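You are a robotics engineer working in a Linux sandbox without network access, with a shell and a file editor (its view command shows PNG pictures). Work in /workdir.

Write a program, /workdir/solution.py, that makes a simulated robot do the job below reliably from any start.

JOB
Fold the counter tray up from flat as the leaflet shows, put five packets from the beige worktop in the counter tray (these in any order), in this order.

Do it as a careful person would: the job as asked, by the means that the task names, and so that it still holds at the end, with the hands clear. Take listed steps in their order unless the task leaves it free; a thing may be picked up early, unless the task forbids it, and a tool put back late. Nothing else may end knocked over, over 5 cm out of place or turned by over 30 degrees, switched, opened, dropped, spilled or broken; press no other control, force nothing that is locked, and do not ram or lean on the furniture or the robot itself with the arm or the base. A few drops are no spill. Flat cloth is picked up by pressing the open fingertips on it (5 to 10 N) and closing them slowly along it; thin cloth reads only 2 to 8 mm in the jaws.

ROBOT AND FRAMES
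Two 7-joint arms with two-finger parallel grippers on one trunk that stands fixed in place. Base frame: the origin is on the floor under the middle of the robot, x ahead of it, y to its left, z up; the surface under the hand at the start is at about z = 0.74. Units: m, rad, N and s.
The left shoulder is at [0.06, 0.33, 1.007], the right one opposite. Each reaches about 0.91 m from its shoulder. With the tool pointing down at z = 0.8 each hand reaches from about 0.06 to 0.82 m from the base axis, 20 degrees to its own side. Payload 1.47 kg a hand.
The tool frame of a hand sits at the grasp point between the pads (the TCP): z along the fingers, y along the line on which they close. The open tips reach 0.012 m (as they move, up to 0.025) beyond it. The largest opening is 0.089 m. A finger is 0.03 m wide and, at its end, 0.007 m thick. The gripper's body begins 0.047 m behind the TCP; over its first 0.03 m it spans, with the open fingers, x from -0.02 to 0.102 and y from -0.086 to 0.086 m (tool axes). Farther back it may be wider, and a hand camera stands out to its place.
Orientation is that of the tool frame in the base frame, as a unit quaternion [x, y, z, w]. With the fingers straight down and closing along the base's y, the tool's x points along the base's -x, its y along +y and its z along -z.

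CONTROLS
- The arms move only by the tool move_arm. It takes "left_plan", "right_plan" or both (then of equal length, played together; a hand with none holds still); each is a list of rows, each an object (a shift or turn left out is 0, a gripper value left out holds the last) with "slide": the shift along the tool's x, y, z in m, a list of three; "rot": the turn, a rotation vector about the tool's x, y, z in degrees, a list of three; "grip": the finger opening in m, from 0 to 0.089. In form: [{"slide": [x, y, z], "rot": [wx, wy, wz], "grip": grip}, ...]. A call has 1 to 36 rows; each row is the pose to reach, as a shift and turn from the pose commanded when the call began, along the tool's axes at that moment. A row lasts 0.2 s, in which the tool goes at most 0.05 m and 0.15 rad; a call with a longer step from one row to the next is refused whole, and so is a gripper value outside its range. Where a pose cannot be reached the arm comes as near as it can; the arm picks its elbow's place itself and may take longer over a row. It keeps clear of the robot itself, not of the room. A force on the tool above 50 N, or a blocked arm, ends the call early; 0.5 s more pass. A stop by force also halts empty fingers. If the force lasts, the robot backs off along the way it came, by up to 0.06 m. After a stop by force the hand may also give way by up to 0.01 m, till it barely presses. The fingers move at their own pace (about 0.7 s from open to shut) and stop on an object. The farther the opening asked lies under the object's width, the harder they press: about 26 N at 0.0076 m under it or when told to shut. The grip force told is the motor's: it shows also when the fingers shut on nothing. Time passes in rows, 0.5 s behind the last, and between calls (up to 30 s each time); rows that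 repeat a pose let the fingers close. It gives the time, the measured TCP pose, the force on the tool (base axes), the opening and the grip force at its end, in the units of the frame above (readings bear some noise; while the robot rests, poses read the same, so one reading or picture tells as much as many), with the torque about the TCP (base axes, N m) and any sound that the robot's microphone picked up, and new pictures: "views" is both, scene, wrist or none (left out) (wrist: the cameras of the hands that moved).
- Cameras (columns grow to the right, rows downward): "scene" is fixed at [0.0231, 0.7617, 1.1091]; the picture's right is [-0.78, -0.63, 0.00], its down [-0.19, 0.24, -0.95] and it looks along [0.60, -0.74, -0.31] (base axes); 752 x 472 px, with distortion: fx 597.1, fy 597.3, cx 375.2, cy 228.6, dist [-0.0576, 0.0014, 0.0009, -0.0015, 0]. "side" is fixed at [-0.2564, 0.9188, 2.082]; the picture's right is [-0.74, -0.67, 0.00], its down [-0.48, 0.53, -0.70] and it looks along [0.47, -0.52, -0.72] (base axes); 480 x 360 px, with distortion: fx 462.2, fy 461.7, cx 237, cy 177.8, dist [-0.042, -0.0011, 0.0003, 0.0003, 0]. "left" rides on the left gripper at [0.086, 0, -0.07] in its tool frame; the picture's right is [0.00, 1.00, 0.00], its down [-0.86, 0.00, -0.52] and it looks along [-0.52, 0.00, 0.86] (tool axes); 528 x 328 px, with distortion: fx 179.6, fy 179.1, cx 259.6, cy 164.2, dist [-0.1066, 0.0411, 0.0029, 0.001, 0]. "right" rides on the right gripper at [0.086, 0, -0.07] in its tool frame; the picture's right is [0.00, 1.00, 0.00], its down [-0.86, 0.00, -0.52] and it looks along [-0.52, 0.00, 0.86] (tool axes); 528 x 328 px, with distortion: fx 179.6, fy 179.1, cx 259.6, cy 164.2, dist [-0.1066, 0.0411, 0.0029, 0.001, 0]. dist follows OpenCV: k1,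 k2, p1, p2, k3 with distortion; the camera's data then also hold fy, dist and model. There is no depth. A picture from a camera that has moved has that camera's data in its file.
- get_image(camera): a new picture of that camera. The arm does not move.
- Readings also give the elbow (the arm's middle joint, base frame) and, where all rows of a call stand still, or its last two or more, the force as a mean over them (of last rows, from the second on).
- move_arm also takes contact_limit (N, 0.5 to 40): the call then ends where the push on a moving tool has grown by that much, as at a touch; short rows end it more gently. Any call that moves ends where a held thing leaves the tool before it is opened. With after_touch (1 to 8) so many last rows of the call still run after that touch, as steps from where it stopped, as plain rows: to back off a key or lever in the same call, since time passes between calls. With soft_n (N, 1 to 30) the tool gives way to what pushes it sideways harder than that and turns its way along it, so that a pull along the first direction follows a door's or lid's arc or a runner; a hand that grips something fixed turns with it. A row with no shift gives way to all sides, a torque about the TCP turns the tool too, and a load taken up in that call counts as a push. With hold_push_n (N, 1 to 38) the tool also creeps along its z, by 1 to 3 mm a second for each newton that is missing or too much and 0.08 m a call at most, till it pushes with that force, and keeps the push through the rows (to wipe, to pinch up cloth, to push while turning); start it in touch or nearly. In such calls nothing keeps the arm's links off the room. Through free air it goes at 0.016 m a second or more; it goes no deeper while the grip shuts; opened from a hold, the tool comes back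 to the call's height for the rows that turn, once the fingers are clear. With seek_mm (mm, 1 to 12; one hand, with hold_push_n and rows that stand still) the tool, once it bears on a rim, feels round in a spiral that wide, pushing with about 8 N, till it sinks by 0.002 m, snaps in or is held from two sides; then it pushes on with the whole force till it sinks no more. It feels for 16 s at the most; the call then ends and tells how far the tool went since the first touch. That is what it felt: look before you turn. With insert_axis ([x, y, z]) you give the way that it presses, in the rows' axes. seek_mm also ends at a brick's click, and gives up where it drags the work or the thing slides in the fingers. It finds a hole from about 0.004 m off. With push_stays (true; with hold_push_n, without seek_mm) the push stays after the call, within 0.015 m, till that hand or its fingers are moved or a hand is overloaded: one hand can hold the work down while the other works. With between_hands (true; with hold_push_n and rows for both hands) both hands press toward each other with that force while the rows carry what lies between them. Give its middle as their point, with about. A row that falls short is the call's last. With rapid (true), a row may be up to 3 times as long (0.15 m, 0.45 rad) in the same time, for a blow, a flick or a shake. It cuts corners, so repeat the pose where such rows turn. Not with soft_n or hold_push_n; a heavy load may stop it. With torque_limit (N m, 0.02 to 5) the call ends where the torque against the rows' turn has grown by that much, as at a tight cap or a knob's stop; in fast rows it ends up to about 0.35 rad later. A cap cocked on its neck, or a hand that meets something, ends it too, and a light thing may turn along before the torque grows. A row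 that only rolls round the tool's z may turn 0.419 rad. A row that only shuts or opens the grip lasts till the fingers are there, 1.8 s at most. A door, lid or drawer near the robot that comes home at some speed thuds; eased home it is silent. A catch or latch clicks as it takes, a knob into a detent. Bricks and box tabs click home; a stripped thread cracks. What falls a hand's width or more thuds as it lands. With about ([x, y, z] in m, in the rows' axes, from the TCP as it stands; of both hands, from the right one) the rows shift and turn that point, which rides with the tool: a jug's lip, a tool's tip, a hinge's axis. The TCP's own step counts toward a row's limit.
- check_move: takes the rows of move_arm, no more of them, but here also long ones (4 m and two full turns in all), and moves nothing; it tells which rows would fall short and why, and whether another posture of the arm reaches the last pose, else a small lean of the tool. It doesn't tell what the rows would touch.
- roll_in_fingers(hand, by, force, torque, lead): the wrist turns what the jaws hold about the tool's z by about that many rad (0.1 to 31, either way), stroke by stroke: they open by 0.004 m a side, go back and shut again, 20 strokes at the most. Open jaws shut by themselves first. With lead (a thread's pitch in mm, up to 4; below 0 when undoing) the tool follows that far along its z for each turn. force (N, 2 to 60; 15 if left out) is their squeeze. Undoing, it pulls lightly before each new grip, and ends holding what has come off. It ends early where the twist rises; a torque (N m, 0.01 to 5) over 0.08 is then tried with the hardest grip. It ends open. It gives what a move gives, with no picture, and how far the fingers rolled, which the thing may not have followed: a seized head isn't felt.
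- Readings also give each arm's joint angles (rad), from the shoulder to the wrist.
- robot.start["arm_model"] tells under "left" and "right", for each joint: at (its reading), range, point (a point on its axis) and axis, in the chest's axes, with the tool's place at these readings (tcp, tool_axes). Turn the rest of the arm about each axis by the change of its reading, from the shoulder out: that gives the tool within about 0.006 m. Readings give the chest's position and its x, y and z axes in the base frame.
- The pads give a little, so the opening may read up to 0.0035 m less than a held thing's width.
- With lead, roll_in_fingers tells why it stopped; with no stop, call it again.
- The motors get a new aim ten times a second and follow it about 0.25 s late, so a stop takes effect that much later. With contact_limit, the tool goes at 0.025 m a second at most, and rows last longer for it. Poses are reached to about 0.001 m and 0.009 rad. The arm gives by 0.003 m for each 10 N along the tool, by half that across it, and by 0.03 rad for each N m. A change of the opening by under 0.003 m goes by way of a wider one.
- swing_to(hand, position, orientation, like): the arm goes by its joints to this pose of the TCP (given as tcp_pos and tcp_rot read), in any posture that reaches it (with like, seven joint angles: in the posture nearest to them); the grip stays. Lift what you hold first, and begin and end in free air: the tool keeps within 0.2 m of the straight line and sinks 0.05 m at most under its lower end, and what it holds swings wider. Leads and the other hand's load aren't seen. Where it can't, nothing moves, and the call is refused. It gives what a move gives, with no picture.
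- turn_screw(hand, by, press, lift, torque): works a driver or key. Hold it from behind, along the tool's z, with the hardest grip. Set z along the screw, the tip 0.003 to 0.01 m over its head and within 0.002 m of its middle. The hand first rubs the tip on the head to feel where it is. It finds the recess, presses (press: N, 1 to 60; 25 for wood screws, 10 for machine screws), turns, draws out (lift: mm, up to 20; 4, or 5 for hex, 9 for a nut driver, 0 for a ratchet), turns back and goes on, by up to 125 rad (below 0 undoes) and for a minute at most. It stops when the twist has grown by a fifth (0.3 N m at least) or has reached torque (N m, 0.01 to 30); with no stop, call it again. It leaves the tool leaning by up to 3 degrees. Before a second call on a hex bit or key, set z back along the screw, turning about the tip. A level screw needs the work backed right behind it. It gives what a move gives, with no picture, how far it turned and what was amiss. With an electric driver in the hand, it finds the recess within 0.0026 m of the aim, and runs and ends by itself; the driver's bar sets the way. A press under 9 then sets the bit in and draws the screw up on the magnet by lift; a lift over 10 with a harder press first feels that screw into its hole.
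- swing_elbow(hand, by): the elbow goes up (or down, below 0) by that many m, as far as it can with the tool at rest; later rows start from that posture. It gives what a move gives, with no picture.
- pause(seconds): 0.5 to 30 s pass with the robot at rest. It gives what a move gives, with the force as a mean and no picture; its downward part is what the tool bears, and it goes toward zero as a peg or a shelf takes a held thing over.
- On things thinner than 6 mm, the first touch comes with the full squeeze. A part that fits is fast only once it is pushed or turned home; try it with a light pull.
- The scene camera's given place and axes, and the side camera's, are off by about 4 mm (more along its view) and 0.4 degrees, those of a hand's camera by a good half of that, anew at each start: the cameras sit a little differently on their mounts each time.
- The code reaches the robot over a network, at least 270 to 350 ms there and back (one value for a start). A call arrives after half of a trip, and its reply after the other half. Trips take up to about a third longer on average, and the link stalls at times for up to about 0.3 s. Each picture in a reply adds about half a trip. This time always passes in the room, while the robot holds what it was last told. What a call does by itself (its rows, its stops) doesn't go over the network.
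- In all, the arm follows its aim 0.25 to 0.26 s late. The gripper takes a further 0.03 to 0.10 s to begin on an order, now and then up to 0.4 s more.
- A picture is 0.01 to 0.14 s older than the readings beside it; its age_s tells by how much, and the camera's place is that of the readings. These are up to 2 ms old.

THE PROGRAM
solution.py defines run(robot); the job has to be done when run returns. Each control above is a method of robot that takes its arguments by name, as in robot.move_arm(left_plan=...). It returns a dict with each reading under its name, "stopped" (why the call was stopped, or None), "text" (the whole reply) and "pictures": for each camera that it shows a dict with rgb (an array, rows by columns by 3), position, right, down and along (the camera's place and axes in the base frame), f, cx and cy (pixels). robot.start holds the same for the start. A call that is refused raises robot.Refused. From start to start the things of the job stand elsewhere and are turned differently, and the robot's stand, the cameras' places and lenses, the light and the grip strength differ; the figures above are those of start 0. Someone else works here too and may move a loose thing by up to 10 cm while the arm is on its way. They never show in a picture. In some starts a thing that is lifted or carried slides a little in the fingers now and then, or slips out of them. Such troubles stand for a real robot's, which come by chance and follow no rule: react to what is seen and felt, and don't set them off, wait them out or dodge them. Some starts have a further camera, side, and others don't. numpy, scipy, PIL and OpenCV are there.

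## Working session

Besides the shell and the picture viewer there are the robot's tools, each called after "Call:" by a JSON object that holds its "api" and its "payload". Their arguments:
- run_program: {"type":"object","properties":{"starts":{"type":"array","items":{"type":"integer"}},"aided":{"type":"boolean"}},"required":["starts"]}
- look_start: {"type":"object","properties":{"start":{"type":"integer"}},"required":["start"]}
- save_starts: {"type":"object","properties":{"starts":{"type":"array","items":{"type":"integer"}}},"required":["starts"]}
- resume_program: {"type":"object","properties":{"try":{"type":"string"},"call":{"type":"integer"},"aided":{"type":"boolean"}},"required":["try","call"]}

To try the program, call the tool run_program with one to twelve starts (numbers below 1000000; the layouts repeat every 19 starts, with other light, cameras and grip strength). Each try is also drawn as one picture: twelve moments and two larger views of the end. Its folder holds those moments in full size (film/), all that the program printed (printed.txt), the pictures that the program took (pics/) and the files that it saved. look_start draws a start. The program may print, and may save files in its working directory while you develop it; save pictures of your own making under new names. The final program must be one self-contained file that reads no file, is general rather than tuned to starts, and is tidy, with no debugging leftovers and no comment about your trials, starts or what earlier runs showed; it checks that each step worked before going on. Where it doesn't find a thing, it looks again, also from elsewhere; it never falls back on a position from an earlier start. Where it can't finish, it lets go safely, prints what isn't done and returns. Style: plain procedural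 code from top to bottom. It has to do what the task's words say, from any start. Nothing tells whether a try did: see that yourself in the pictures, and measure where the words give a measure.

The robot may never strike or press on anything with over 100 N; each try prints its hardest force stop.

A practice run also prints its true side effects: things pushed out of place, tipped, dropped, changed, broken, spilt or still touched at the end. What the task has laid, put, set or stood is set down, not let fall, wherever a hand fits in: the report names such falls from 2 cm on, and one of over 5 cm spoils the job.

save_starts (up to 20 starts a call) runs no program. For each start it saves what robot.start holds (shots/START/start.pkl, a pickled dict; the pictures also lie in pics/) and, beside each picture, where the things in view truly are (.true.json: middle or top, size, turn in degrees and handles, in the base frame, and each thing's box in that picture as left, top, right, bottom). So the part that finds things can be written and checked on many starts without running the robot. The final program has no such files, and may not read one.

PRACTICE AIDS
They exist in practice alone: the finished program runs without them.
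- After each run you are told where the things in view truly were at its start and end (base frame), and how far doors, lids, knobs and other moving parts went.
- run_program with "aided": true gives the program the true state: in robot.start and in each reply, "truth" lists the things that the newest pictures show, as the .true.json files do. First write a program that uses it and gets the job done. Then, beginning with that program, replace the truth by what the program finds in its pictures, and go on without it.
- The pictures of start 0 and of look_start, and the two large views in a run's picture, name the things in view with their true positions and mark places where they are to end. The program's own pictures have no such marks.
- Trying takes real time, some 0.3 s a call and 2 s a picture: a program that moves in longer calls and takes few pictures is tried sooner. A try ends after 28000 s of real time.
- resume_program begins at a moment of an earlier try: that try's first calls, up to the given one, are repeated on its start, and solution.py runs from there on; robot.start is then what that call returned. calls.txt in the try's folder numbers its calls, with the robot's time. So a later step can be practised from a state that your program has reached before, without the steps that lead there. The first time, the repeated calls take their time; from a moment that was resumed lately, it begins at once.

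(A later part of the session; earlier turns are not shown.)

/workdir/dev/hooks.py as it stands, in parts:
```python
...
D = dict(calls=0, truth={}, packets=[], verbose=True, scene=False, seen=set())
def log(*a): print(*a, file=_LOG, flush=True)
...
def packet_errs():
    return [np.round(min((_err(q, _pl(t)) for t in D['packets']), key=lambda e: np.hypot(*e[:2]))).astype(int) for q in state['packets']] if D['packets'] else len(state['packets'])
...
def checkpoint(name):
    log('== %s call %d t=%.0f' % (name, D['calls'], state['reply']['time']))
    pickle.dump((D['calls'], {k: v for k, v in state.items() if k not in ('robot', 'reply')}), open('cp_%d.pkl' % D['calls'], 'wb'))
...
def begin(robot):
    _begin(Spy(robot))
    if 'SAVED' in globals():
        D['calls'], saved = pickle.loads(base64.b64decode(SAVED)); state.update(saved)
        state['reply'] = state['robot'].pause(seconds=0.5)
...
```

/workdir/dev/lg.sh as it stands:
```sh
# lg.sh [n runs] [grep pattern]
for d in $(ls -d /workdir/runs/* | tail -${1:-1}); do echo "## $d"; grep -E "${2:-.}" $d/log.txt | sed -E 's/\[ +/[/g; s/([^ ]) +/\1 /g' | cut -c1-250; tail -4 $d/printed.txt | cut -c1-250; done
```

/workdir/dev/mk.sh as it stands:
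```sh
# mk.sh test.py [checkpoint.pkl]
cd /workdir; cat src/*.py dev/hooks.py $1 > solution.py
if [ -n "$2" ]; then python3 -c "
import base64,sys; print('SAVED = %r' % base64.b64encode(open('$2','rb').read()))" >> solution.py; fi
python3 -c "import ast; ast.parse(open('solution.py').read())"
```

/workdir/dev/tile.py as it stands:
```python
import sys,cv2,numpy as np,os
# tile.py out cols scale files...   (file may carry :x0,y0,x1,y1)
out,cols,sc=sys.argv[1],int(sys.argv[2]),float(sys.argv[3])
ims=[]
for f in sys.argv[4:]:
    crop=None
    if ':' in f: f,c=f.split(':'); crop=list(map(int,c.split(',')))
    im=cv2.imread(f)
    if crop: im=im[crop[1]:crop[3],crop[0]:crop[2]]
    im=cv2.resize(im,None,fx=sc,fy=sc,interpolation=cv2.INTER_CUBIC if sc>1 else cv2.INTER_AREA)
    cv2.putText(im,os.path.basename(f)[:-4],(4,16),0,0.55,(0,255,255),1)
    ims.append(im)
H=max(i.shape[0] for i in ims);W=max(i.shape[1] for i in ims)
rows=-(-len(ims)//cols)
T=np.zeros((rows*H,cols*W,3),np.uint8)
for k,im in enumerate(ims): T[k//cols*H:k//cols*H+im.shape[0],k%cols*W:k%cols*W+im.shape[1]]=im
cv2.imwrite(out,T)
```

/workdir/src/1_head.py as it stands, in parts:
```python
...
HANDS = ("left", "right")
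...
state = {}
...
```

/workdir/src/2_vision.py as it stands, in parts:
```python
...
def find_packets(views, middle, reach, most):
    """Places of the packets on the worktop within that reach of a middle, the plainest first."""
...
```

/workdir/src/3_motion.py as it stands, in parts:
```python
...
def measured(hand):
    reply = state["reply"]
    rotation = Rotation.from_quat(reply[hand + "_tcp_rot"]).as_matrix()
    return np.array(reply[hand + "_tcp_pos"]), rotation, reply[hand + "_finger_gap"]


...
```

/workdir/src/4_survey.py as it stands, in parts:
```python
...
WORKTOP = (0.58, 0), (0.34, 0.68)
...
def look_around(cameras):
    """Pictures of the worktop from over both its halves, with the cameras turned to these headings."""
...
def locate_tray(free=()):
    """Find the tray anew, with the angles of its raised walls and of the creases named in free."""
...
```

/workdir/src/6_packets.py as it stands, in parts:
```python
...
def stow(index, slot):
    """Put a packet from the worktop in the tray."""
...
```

Call:
{"api": "resume_program", "payload": {"try": "042_start10", "call": 227, "aided": true}}

```text
start 10: the program crashed; ended at 461 s after 17 calls; force stops 0; side effects: none; picture: runs/050_start10/film.png
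truly, at the start (base frame, m): counter tray middle [0.509, -0.016, 0.741], turned 104.0 degrees; packet middle [0.417, 0.362, 0.76], turned -96.0 degrees; counter tray inside top [0.505, -0.016, 0.743], turned 104.0 degrees; packet middle [0.512, 0.327, 0.76], turned -85.0 degrees; packet middle [0.624, -0.371, 0.76], turned -84.0 degrees; packet middle [0.706, 0.231, 0.76], turned -80.0 degrees; packet middle [0.433, -0.336, 0.76], turned -100.0 degrees; counter tray right inner wall middle [0.453, 0.217, 0.741], turned to 0.0 degrees (shut 90.0, open 0.0); counter tray right wall top middle [0.46, 0.188, 0.741], turned to 0.0 degrees (shut 90.0, open 0.0); counter tray right outer wall middle [0.467, 0.159, 0.741], turned to 0.0 degrees (shut 90.0, open 0.0); counter tray right front ear middle [0.565, 0.187, 0.741], turned to 0.0 degrees (shut 90.0, open 0.0); counter tray left back ear middle [0.453, -0.219, 0.741], turned to 0.0 degrees (shut 90.0, open 0.0); counter tray left outer wall middle [0.551, -0.191, 0.741], turned to 0.0 degrees (shut 90.0, open 0.0); counter tray right back ear middle [0.367, 0.14, 0.741], turned to 0.0 degrees (shut 90.0, open 0.0); counter tray back wall middle [0.409, -0.04, 0.741], turned to 0.0 degrees (shut 90.0, open 0.0); counter tray left wall top middle [0.558, -0.22, 0.741], turned to 0.0 degrees (shut 90.0, open 0.0)
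truly, at the end (base frame, m): counter tray middle [0.48, -0.021, 0.741], turned 104.0 degrees; packet middle [0.471, -0.139, 0.771], turned -49.0 degrees; counter tray inside top [0.476, -0.022, 0.743], turned 104.0 degrees; packet middle [0.512, 0.327, 0.76], turned -85.0 degrees; packet middle [0.624, -0.371, 0.76], turned -84.0 degrees; packet middle [0.706, 0.231, 0.76], turned -80.0 degrees; packet middle [0.417, 0.362, 0.76], turned -96.0 degrees; counter tray right wall top middle [0.442, 0.125, 0.794], turned to 92.3 degrees (shut 90.0, open 0.0); counter tray right front ear middle [0.484, 0.136, 0.768], turned to 89.6 degrees (shut 90.0, open 0.0); counter tray right inner wall middle [0.443, 0.121, 0.768], turned to 87.0 degrees (shut 90.0, open 0.0); counter tray right outer wall middle [0.442, 0.128, 0.768], turned to 89.5 degrees (shut 90.0, open 0.0); counter tray right back ear middle [0.401, 0.114, 0.768], turned to 89.6 degrees (shut 90.0, open 0.0); counter tray front wall middle [0.555, -0.001, 0.768], turned to 87.2 degrees (shut 90.0, open 0.0); counter tray back wall middle [0.405, -0.04, 0.768], turned to 88.6 degrees (shut 90.0, open 0.0); counter tray left wall top middle [0.517, -0.166, 0.795], turned to 88.3 degrees (shut 90.0, open 0.0); counter tray left inner wall middle [0.516, -0.162, 0.769], turned to 90.9 degrees (shut 90.0, open 0.0)
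truly, parts that move: counter tray right inner wall turns from 90 (shut) to 0 (open) degrees: 0 at the start, 0 to 100.9 on the way, 87 at the end; counter tray right wall top turns from 90 (shut) to 0 (open) degrees: 0 at the start, 0 to 97.4 on the way, 92.3 at the end; counter tray right outer wall turns from 90 (shut) to 0 (open) degrees: 0 at the start, -0.1 to 90.6 on the way, 89.5 at the end; counter tray right front ear turns from 90 (shut) to 0 (open) degrees: 0 at the start, -62.6 to 152.6 on the way, 89.6 at the end; counter tray left back ear turns from 90 (shut) to 0 (open) degrees: 0 at the start, -12.9 to 152.6 on the way, 89.6 at the end; counter tray left outer wall turns from 90 (shut) to 0 (open) degrees: 0 at the start, -0.1 to 90.5 on the way, 89.4 at the end; counter tray right back ear turns from 90 (shut) to 0 (open) degrees: 0 at the start, -12.9 to 152.5 on the way, 89.6 at the end; counter tray back wall turns from 90 (shut) to 0 (open) degrees: 0 at the start, 0 to 140.9 on the way, 88.6 at the end
Traceback (most recent call last):
  File "solution.py", line 1062, in run
    stow(0, slot); checkpoint('stowed')
    ~~~~^^^^^^^^^
  File "solution.py", line 961, in stow
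    set_down(hand, raised(grasp_at(hand, place, 0), CARD))
    ~~~~~~~~^^^^^^^^^^^^^^^^^^^^^^^^^^^^^^^^^^^^^^^^^^^^^^
  File "solution.py", line 860, in set_down
    raise Failed("a packet slipped out of the fingers")
<run_path>.Failed: a packet slipped out of the fingers
```

```bash
cd /workdir; sh dev/lg.sh 1 | cut -c1-170
```

```text
## /workdir/runs/050_start10
  located 231 [480 -21 14] err [0.3 0.4 0.3] share 0.90 sd [0.7 0.4 0.2] || W ? ? | L E 90 90 F 90 92 87 | R E 90 90 F 89 88 91
[array([1, 0, 0]), array([-4, -1, 1]), array([1, -1, 1]), array([-5, -1, 0]), array([2, 1, 0])]
   240 pick:11 r e[0.5 0.7 0.8] f[0 0 0] g65.9/0 
   241 lower:2 r e[1.3 -0.1 -0.6] f[-1 0 0] g65.9/0 
   242 pick:13 r e[1.3 -0.2 -0.3] f[0 0 0] g38.0/27 
      STOP 243 stopped in row 14 (right hand): the held thing left the tool; the commanded pose is now the measured one
    ~~~~~~~~^^^^^^^^^^^^^^^^^^^^^^^^^^^^^^^^^^^^^^^^^^^^^^
  File "solution.py", line 860, in set_down
    raise Failed("a packet slipped out of the fingers")
<run_path>.Failed: a packet slipped out of the fingers
```

View /workdir/runs/050_start10/film.png

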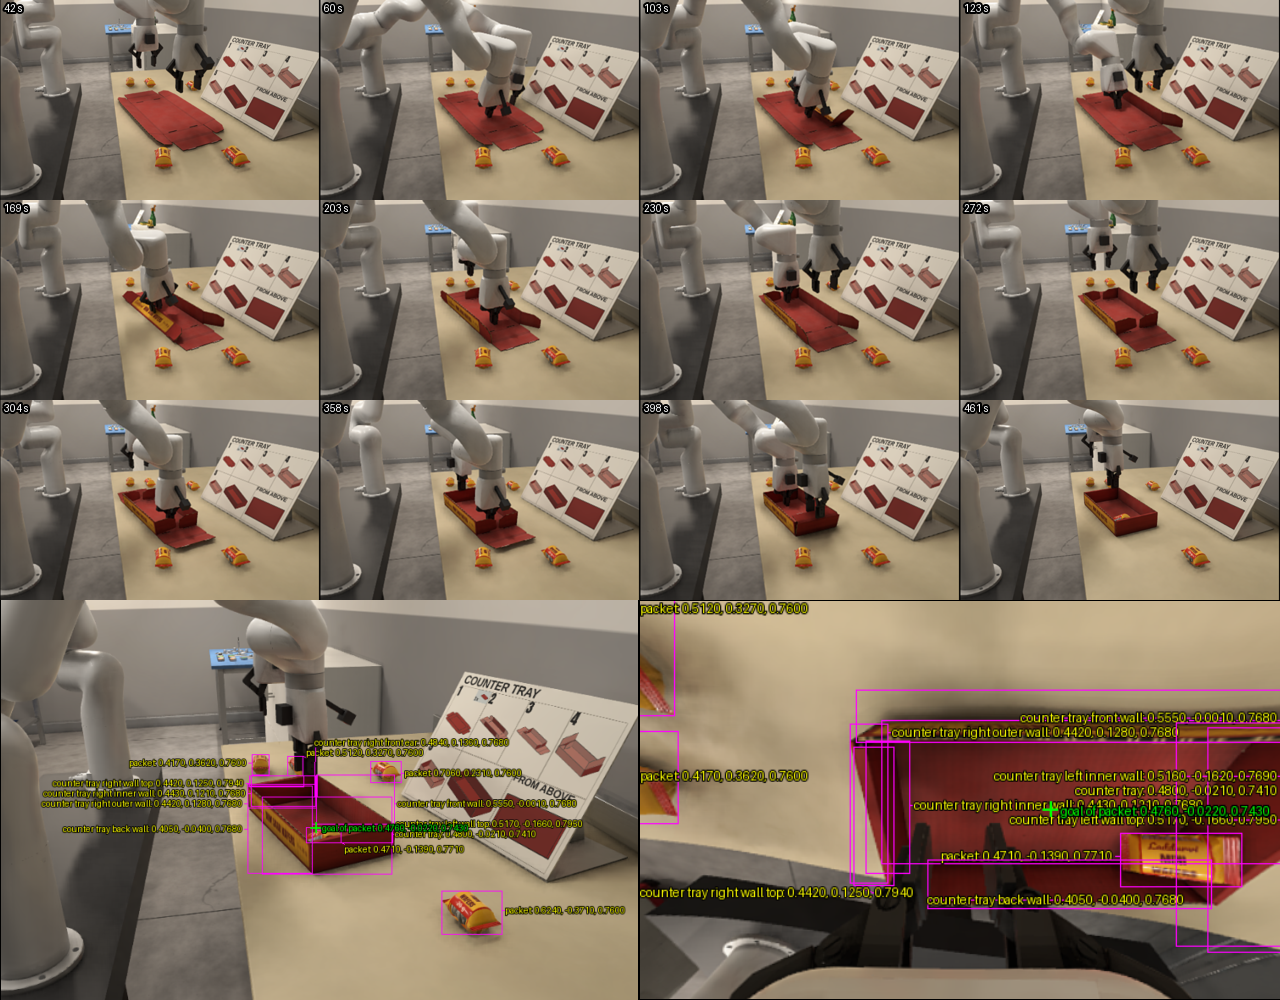

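```bash
cd /workdir; cat > dev/t5.py <<'E'
def dump():
    D['dump'] = True; locate_tray(); D['dump'] = False
def run(robot):
    begin(robot); D['scene'] = False
    state['aim'] = {hand: measured(hand) for hand in HANDS}
    dump(); state['packets'] = find_packets(look_around((0, -90)), *WORKTOP, 5); log(packet_errs())
    state['packets'].sort(key=lambda p: -p[1])
    for slot in ((-0.048, 0.026), (0, -0.026), (0.048, 0.026), (0.096, -0.026)):
        try:
            stow(0, slot); checkpoint('stowed')
        except Failed as e:
            log('FAILED', e); state['packets'].pop(0)
        state['robot'].get_image(camera='scene')
        dump(); log([(t['centre'], t['yaw'], t['tilt']) for t in D['packets']])
E
sh dev/mk.sh dev/t5.py runs/042_start10/cp_227.pkl; tail -2 runs/050_start10/calls.txt
```

```text
243 458.8 s move_arm
244 460.8 s move_arm
```

Call:
{"api": "resume_program", "payload": {"try": "050_start10", "call": 244, "aided": true}}

```text
start 10: the program ran to its end; ended at 583 s after 64 calls; force stops 0; side effects: taster was dropped, not set down; taster was dropped, not set down; packet was let fall 8 cm into its place; packet was let fall 6 cm into its place; picture: runs/051_start10/film.png
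truly, at the start (base frame, m): counter tray middle [0.509, -0.016, 0.741], turned 104.0 degrees; packet middle [0.417, 0.362, 0.76], turned -96.0 degrees; counter tray inside top [0.505, -0.016, 0.743], turned 104.0 degrees; packet middle [0.512, 0.327, 0.76], turned -85.0 degrees; packet middle [0.624, -0.371, 0.76], turned -84.0 degrees; packet middle [0.706, 0.231, 0.76], turned -80.0 degrees; packet middle [0.433, -0.336, 0.76], turned -100.0 degrees; counter tray right inner wall middle [0.453, 0.217, 0.741], turned to 0.0 degrees (shut 90.0, open 0.0); counter tray right wall top middle [0.46, 0.188, 0.741], turned to 0.0 degrees (shut 90.0, open 0.0); counter tray right outer wall middle [0.467, 0.159, 0.741], turned to 0.0 degrees (shut 90.0, open 0.0); counter tray right front ear middle [0.565, 0.187, 0.741], turned to 0.0 degrees (shut 90.0, open 0.0); counter tray left back ear middle [0.453, -0.219, 0.741], turned to 0.0 degrees (shut 90.0, open 0.0); counter tray left outer wall middle [0.551, -0.191, 0.741], turned to 0.0 degrees (shut 90.0, open 0.0); counter tray right back ear middle [0.367, 0.14, 0.741], turned to 0.0 degrees (shut 90.0, open 0.0); counter tray back wall middle [0.409, -0.04, 0.741], turned to 0.0 degrees (shut 90.0, open 0.0); counter tray left wall top middle [0.558, -0.22, 0.741], turned to 0.0 degrees (shut 90.0, open 0.0)
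truly, at the end (base frame, m): counter tray middle [0.48, -0.021, 0.741], turned 104.0 degrees; packet middle [0.464, 0.093, 0.763], turned 3.0 degrees; counter tray inside top [0.476, -0.022, 0.743], turned 104.0 degrees; packet middle [0.518, -0.061, 0.763], turned -166.0 degrees; packet middle [0.454, -0.027, 0.763], turned -165.0 degrees; packet middle [0.495, 0.033, 0.763], turned -166.0 degrees; packet middle [0.461, -0.028, 0.802], turned -15.0 degrees; counter tray right wall top middle [0.442, 0.125, 0.794], turned to 92.3 degrees (shut 90.0, open 0.0); counter tray left wall top middle [0.517, -0.166, 0.795], turned to 88.3 degrees (shut 90.0, open 0.0); counter tray right outer wall middle [0.442, 0.128, 0.768], turned to 89.5 degrees (shut 90.0, open 0.0); counter tray left outer wall middle [0.518, -0.169, 0.768], turned to 89.5 degrees (shut 90.0, open 0.0); counter tray right inner wall middle [0.443, 0.121, 0.768], turned to 87.0 degrees (shut 90.0, open 0.0); counter tray left inner wall middle [0.516, -0.162, 0.769], turned to 90.9 degrees (shut 90.0, open 0.0); counter tray front wall middle [0.555, -0.001, 0.768], turned to 87.2 degrees (shut 90.0, open 0.0); counter tray back wall middle [0.405, -0.04, 0.768], turned to 88.6 degrees (shut 90.0, open 0.0); leaflet middle [0.841, -0.073, 0.873], turned -78.0 degrees
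truly, parts that move: counter tray right inner wall turns from 90 (shut) to 0 (open) degrees: 0 at the start, 0 to 87 on the way, 87 at the end; counter tray right wall top turns from 90 (shut) to 0 (open) degrees: 0 at the start, 0 to 92.3 on the way, 92.3 at the end; counter tray right outer wall turns from 90 (shut) to 0 (open) degrees: 0 at the start, 0 to 89.5 on the way, 89.5 at the end; counter tray right front ear turns from 90 (shut) to 0 (open) degrees: 0 at the start, 0 to 89.6 on the way, 89.6 at the end; counter tray left back ear turns from 90 (shut) to 0 (open) degrees: 0 at the start, 0 to 89.6 on the way, 89.6 at the end; counter tray left outer wall turns from 90 (shut) to 0 (open) degrees: 0 at the start, 0 to 89.5 on the way, 89.5 at the end; counter tray right back ear turns from 90 (shut) to 0 (open) degrees: 0 at the start, 0 to 89.6 on the way, 89.6 at the end; counter tray back wall turns from 90 (shut) to 0 (open) degrees: 0 at the start, 0 to 88.6 on the way, 88.6 at the end
```

```bash
cd /workdir; sh dev/lg.sh 1 | cut -c1-220
```

```text
## /workdir/runs/051_start10
  dump 231 share 0.94 sd [0.7 0.3 0.2] W 87 89 | L E 90 ? F 90 92 87 | R E ? ? F 90 88 91
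  located 231 [481 -21 14] err [0.6 0.3 0.3] share 0.94 sd [0.7 0.3 0.2] || W 87 89 | L E 90 ? F 90 92 87 | R E ? ? F 90 88 91
[array([-4, -1, 1]), array([-5, -1, 0]), array([0, -1, 1]), array([2, 1, 0])]
   240 pick:11 l e[0.8 -0.3 0.2] f[1 0 0] g66.4/0 
   241 lower:2 l e[1. -0. 1.1] f[0 0 0] g66.4/0 
   242 pick:13 l e[1. 0.1 1.4] f[0 0 0] g36.8/23 
      STOP 244 stopped in row 16 (left hand): the force on the tool changed by as much as was asked; the commanded pose now lies on the row's lin
   244 set_down:5 l e[0. 1.1 6.3] f[0 0 1] g36.3/23 
   245 set_down:11 l e[0.8 0.3 0. ] f[0 1 0] g47.7/0 
   246 set_down:12 l e[0. -0.4 -0.4] f[0 0 0] g47.7/0 
== stowed call 247 t=503
  dump 251 share 0.90 sd [0.7 0.3 0.2] W 87 89 | L E 90 90 F 90 92 87 | R E 90 90 F 90 88 91
  located 251 [480 -21 14] err [0.3 -0. 0.3] share 0.90 sd [0.7 0.3 0.2] || W 87 89 | L E 90 90 F 90 92 87 | R E 90 90 F 90 88 91
[([0.418, 0.363, 0.76], -95.0, 1), ([0.464, 0.093, 0.763], 3.0, 30), ([0.518, -0.061, 0.763], -166.0, 0), ([0.624, -0.371, 0.76], -84.0, 0), ([0.706, 0.231, 0.76], -80.0, 0), ([0.512, 0.327, 0.76], -85.0, 0)]
   254 pick:11 l e[0.3 -0.4 1.4] f[0 -1 0] g65.8/0 
   255 lower:2 l e[1.1 0.3 2.2] f[0 -1 0] g65.8/0 
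   256 pick:13 l e[1. 0.2 2.4] f[0 0 2] g37.9/27 
      STOP 258 stopped in row 16 (left hand): the force on the tool changed by as much as was asked; the commanded pose now lies on the row's lin
   258 set_down:5 l e[0.4 -0.5 7.5] f[0 1 0] g37.9/27 
   259 set_down:11 l e[-0.1 0.1 0. ] f[0 0 0] g48.8/0 
   260 set_down:12 l e[0.7 0.4 0.4] f[-1 0 0] g48.8/0 
== stowed call 261 t=531
  dump 265 share 0.86 sd [0.7 0.3 0.2] W 87 89 | L E 90 90 F 90 92 87 | R E 90 90 F 90 88 91
  located 265 [480 -21 14] err [0.1 0. 0.3] share 0.86 sd [0.7 0.3 0.2] || W 87 89 | L E 90 90 F 90 92 87 | R E 90 90 F 90 88 91
[([0.418, 0.363, 0.76], -95.0, 1), ([0.509, 0.328, 0.76], -88.0, 0), ([0.464, 0.093, 0.763], 3.0, 30), ([0.518, -0.061, 0.763], -166.0, 0), ([0.454, -0.027, 0.763], -166.0, 0), ([0.706, 0.231, 0.76], -80.0, 0), ([0.624, 
   268 pick:11 l e[0.7 0.5 -0.7] f[0 0 1] g65.8/0 
   269 lower:2 l e[-0.3 0. -0.7] f[1 0 0] g65.8/0 
   270 pick:13 l e[-0.2 0.1 -0.2] f[0 1 0] g36.8/24 
      STOP 272 stopped in row 16 (left hand): the force on the tool changed by as much as was asked; the commanded pose now lies on the row's lin
   272 set_down:5 l e[-0. 0.7 4.5] f[-1 0 0] g36.8/24 
   273 set_down:11 l e[-0.7 -0.4 0. ] f[-1 1 0] g47.5/0 
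   274 set_down:12 l e[-0.7 1. 0.4] f[0 -1 0] g47.5/0 
== stowed call 275 t=559
  dump 279 share 0.97 sd [0.7 0.3 0.2] W 87 89 | L E 90 90 F 90 92 87 | R E 90 90 F 90 88 91
  located 279 [480 -21 14] err [0.1 -0. 0.3] share 0.97 sd [0.7 0.3 0.2] || W 87 89 | L E 90 90 F 90 92 87 | R E 90 90 F 90 88 91
[([0.418, 0.363, 0.76], -95.0, 1), ([0.509, 0.328, 0.76], -88.0, 0), ([0.708, 0.232, 0.76], -79.0, 0), ([0.464, 0.093, 0.763], 3.0, 30), ([0.518, -0.061, 0.763], -166.0, 0), ([0.454, -0.027, 0.763], -165.0, 0), ([0.495, 
   283 pick:11 r e[-0. 0.3 1. ] f[-1 -1 0] g66.5/0 
   284 lower:2 r e[-0.5 0.9 1.2] f[0 0 0] g66.5/0 
   285 pick:13 r e[-0.7 0.8 1.4] f[0 1 0] g37.9/27 
      REACH right hand out of reach, approached as far as the arm can: row 17 (row 17: the arm would meet the other arm; short by 0.02 m and 0.07 rad)
FAILED a pose was out of reach
  dump 291 share 0.88 sd [0.7 0.4 0.2] W 87 89 | L E 90 90 F 90 92 87 | R E 90 90 F 90 88 91
  located 291 [480 -21 14] err [-0.2 -0.1 0.3] share 0.88 sd [0.7 0.4 0.2] || W 87 89 | L E 90 90 F 90 92 87 | R E 90 90 F 90 88 91
[([0.418, 0.363, 0.76], -95.0, 1), ([0.509, 0.328, 0.76], -88.0, 0), ([0.708, 0.232, 0.76], -79.0, 0), ([0.626, -0.371, 0.76], -84.0, 1), ([0.441, 0.044, 0.837], 10.0, 1), ([0.464, 0.093, 0.763], 3.0, 30), ([0.518, -0.06
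```

```bash
cd /workdir; cat > tmp/c.py <<'E'
import sys,glob,pickle
exec(''.join(open(f).read() for f in sorted(glob.glob('src/*.py'))))
ims=[]
for n in (279,291):
    views,place,free,st,T=pickle.load(open(f'runs/051_start10/fit_{n}.pkl','rb')); state.update(st)
    for v in views:
        ims.append(np.hstack([np.clip(v['bright'],0,255),v['yellow']*255])[:280])
cv2.imwrite('tmp/b.png',np.vstack(ims).astype(np.uint8))
E
python3 tmp/c.py; ls runs/051_start10/pics | tail -12; python3 dev/tile.py tmp/a.png 2 1.3 $(ls runs/051_start10/pics/*{left,right}*.png | sort | tail -6)
```

```text
335_left.json
335_left.png
336_right.json
336_right.png
339_right.json
339_right.png
344_scene.json
344_scene.png
347_left.json
347_left.png
348_right.json
348_right.png
```

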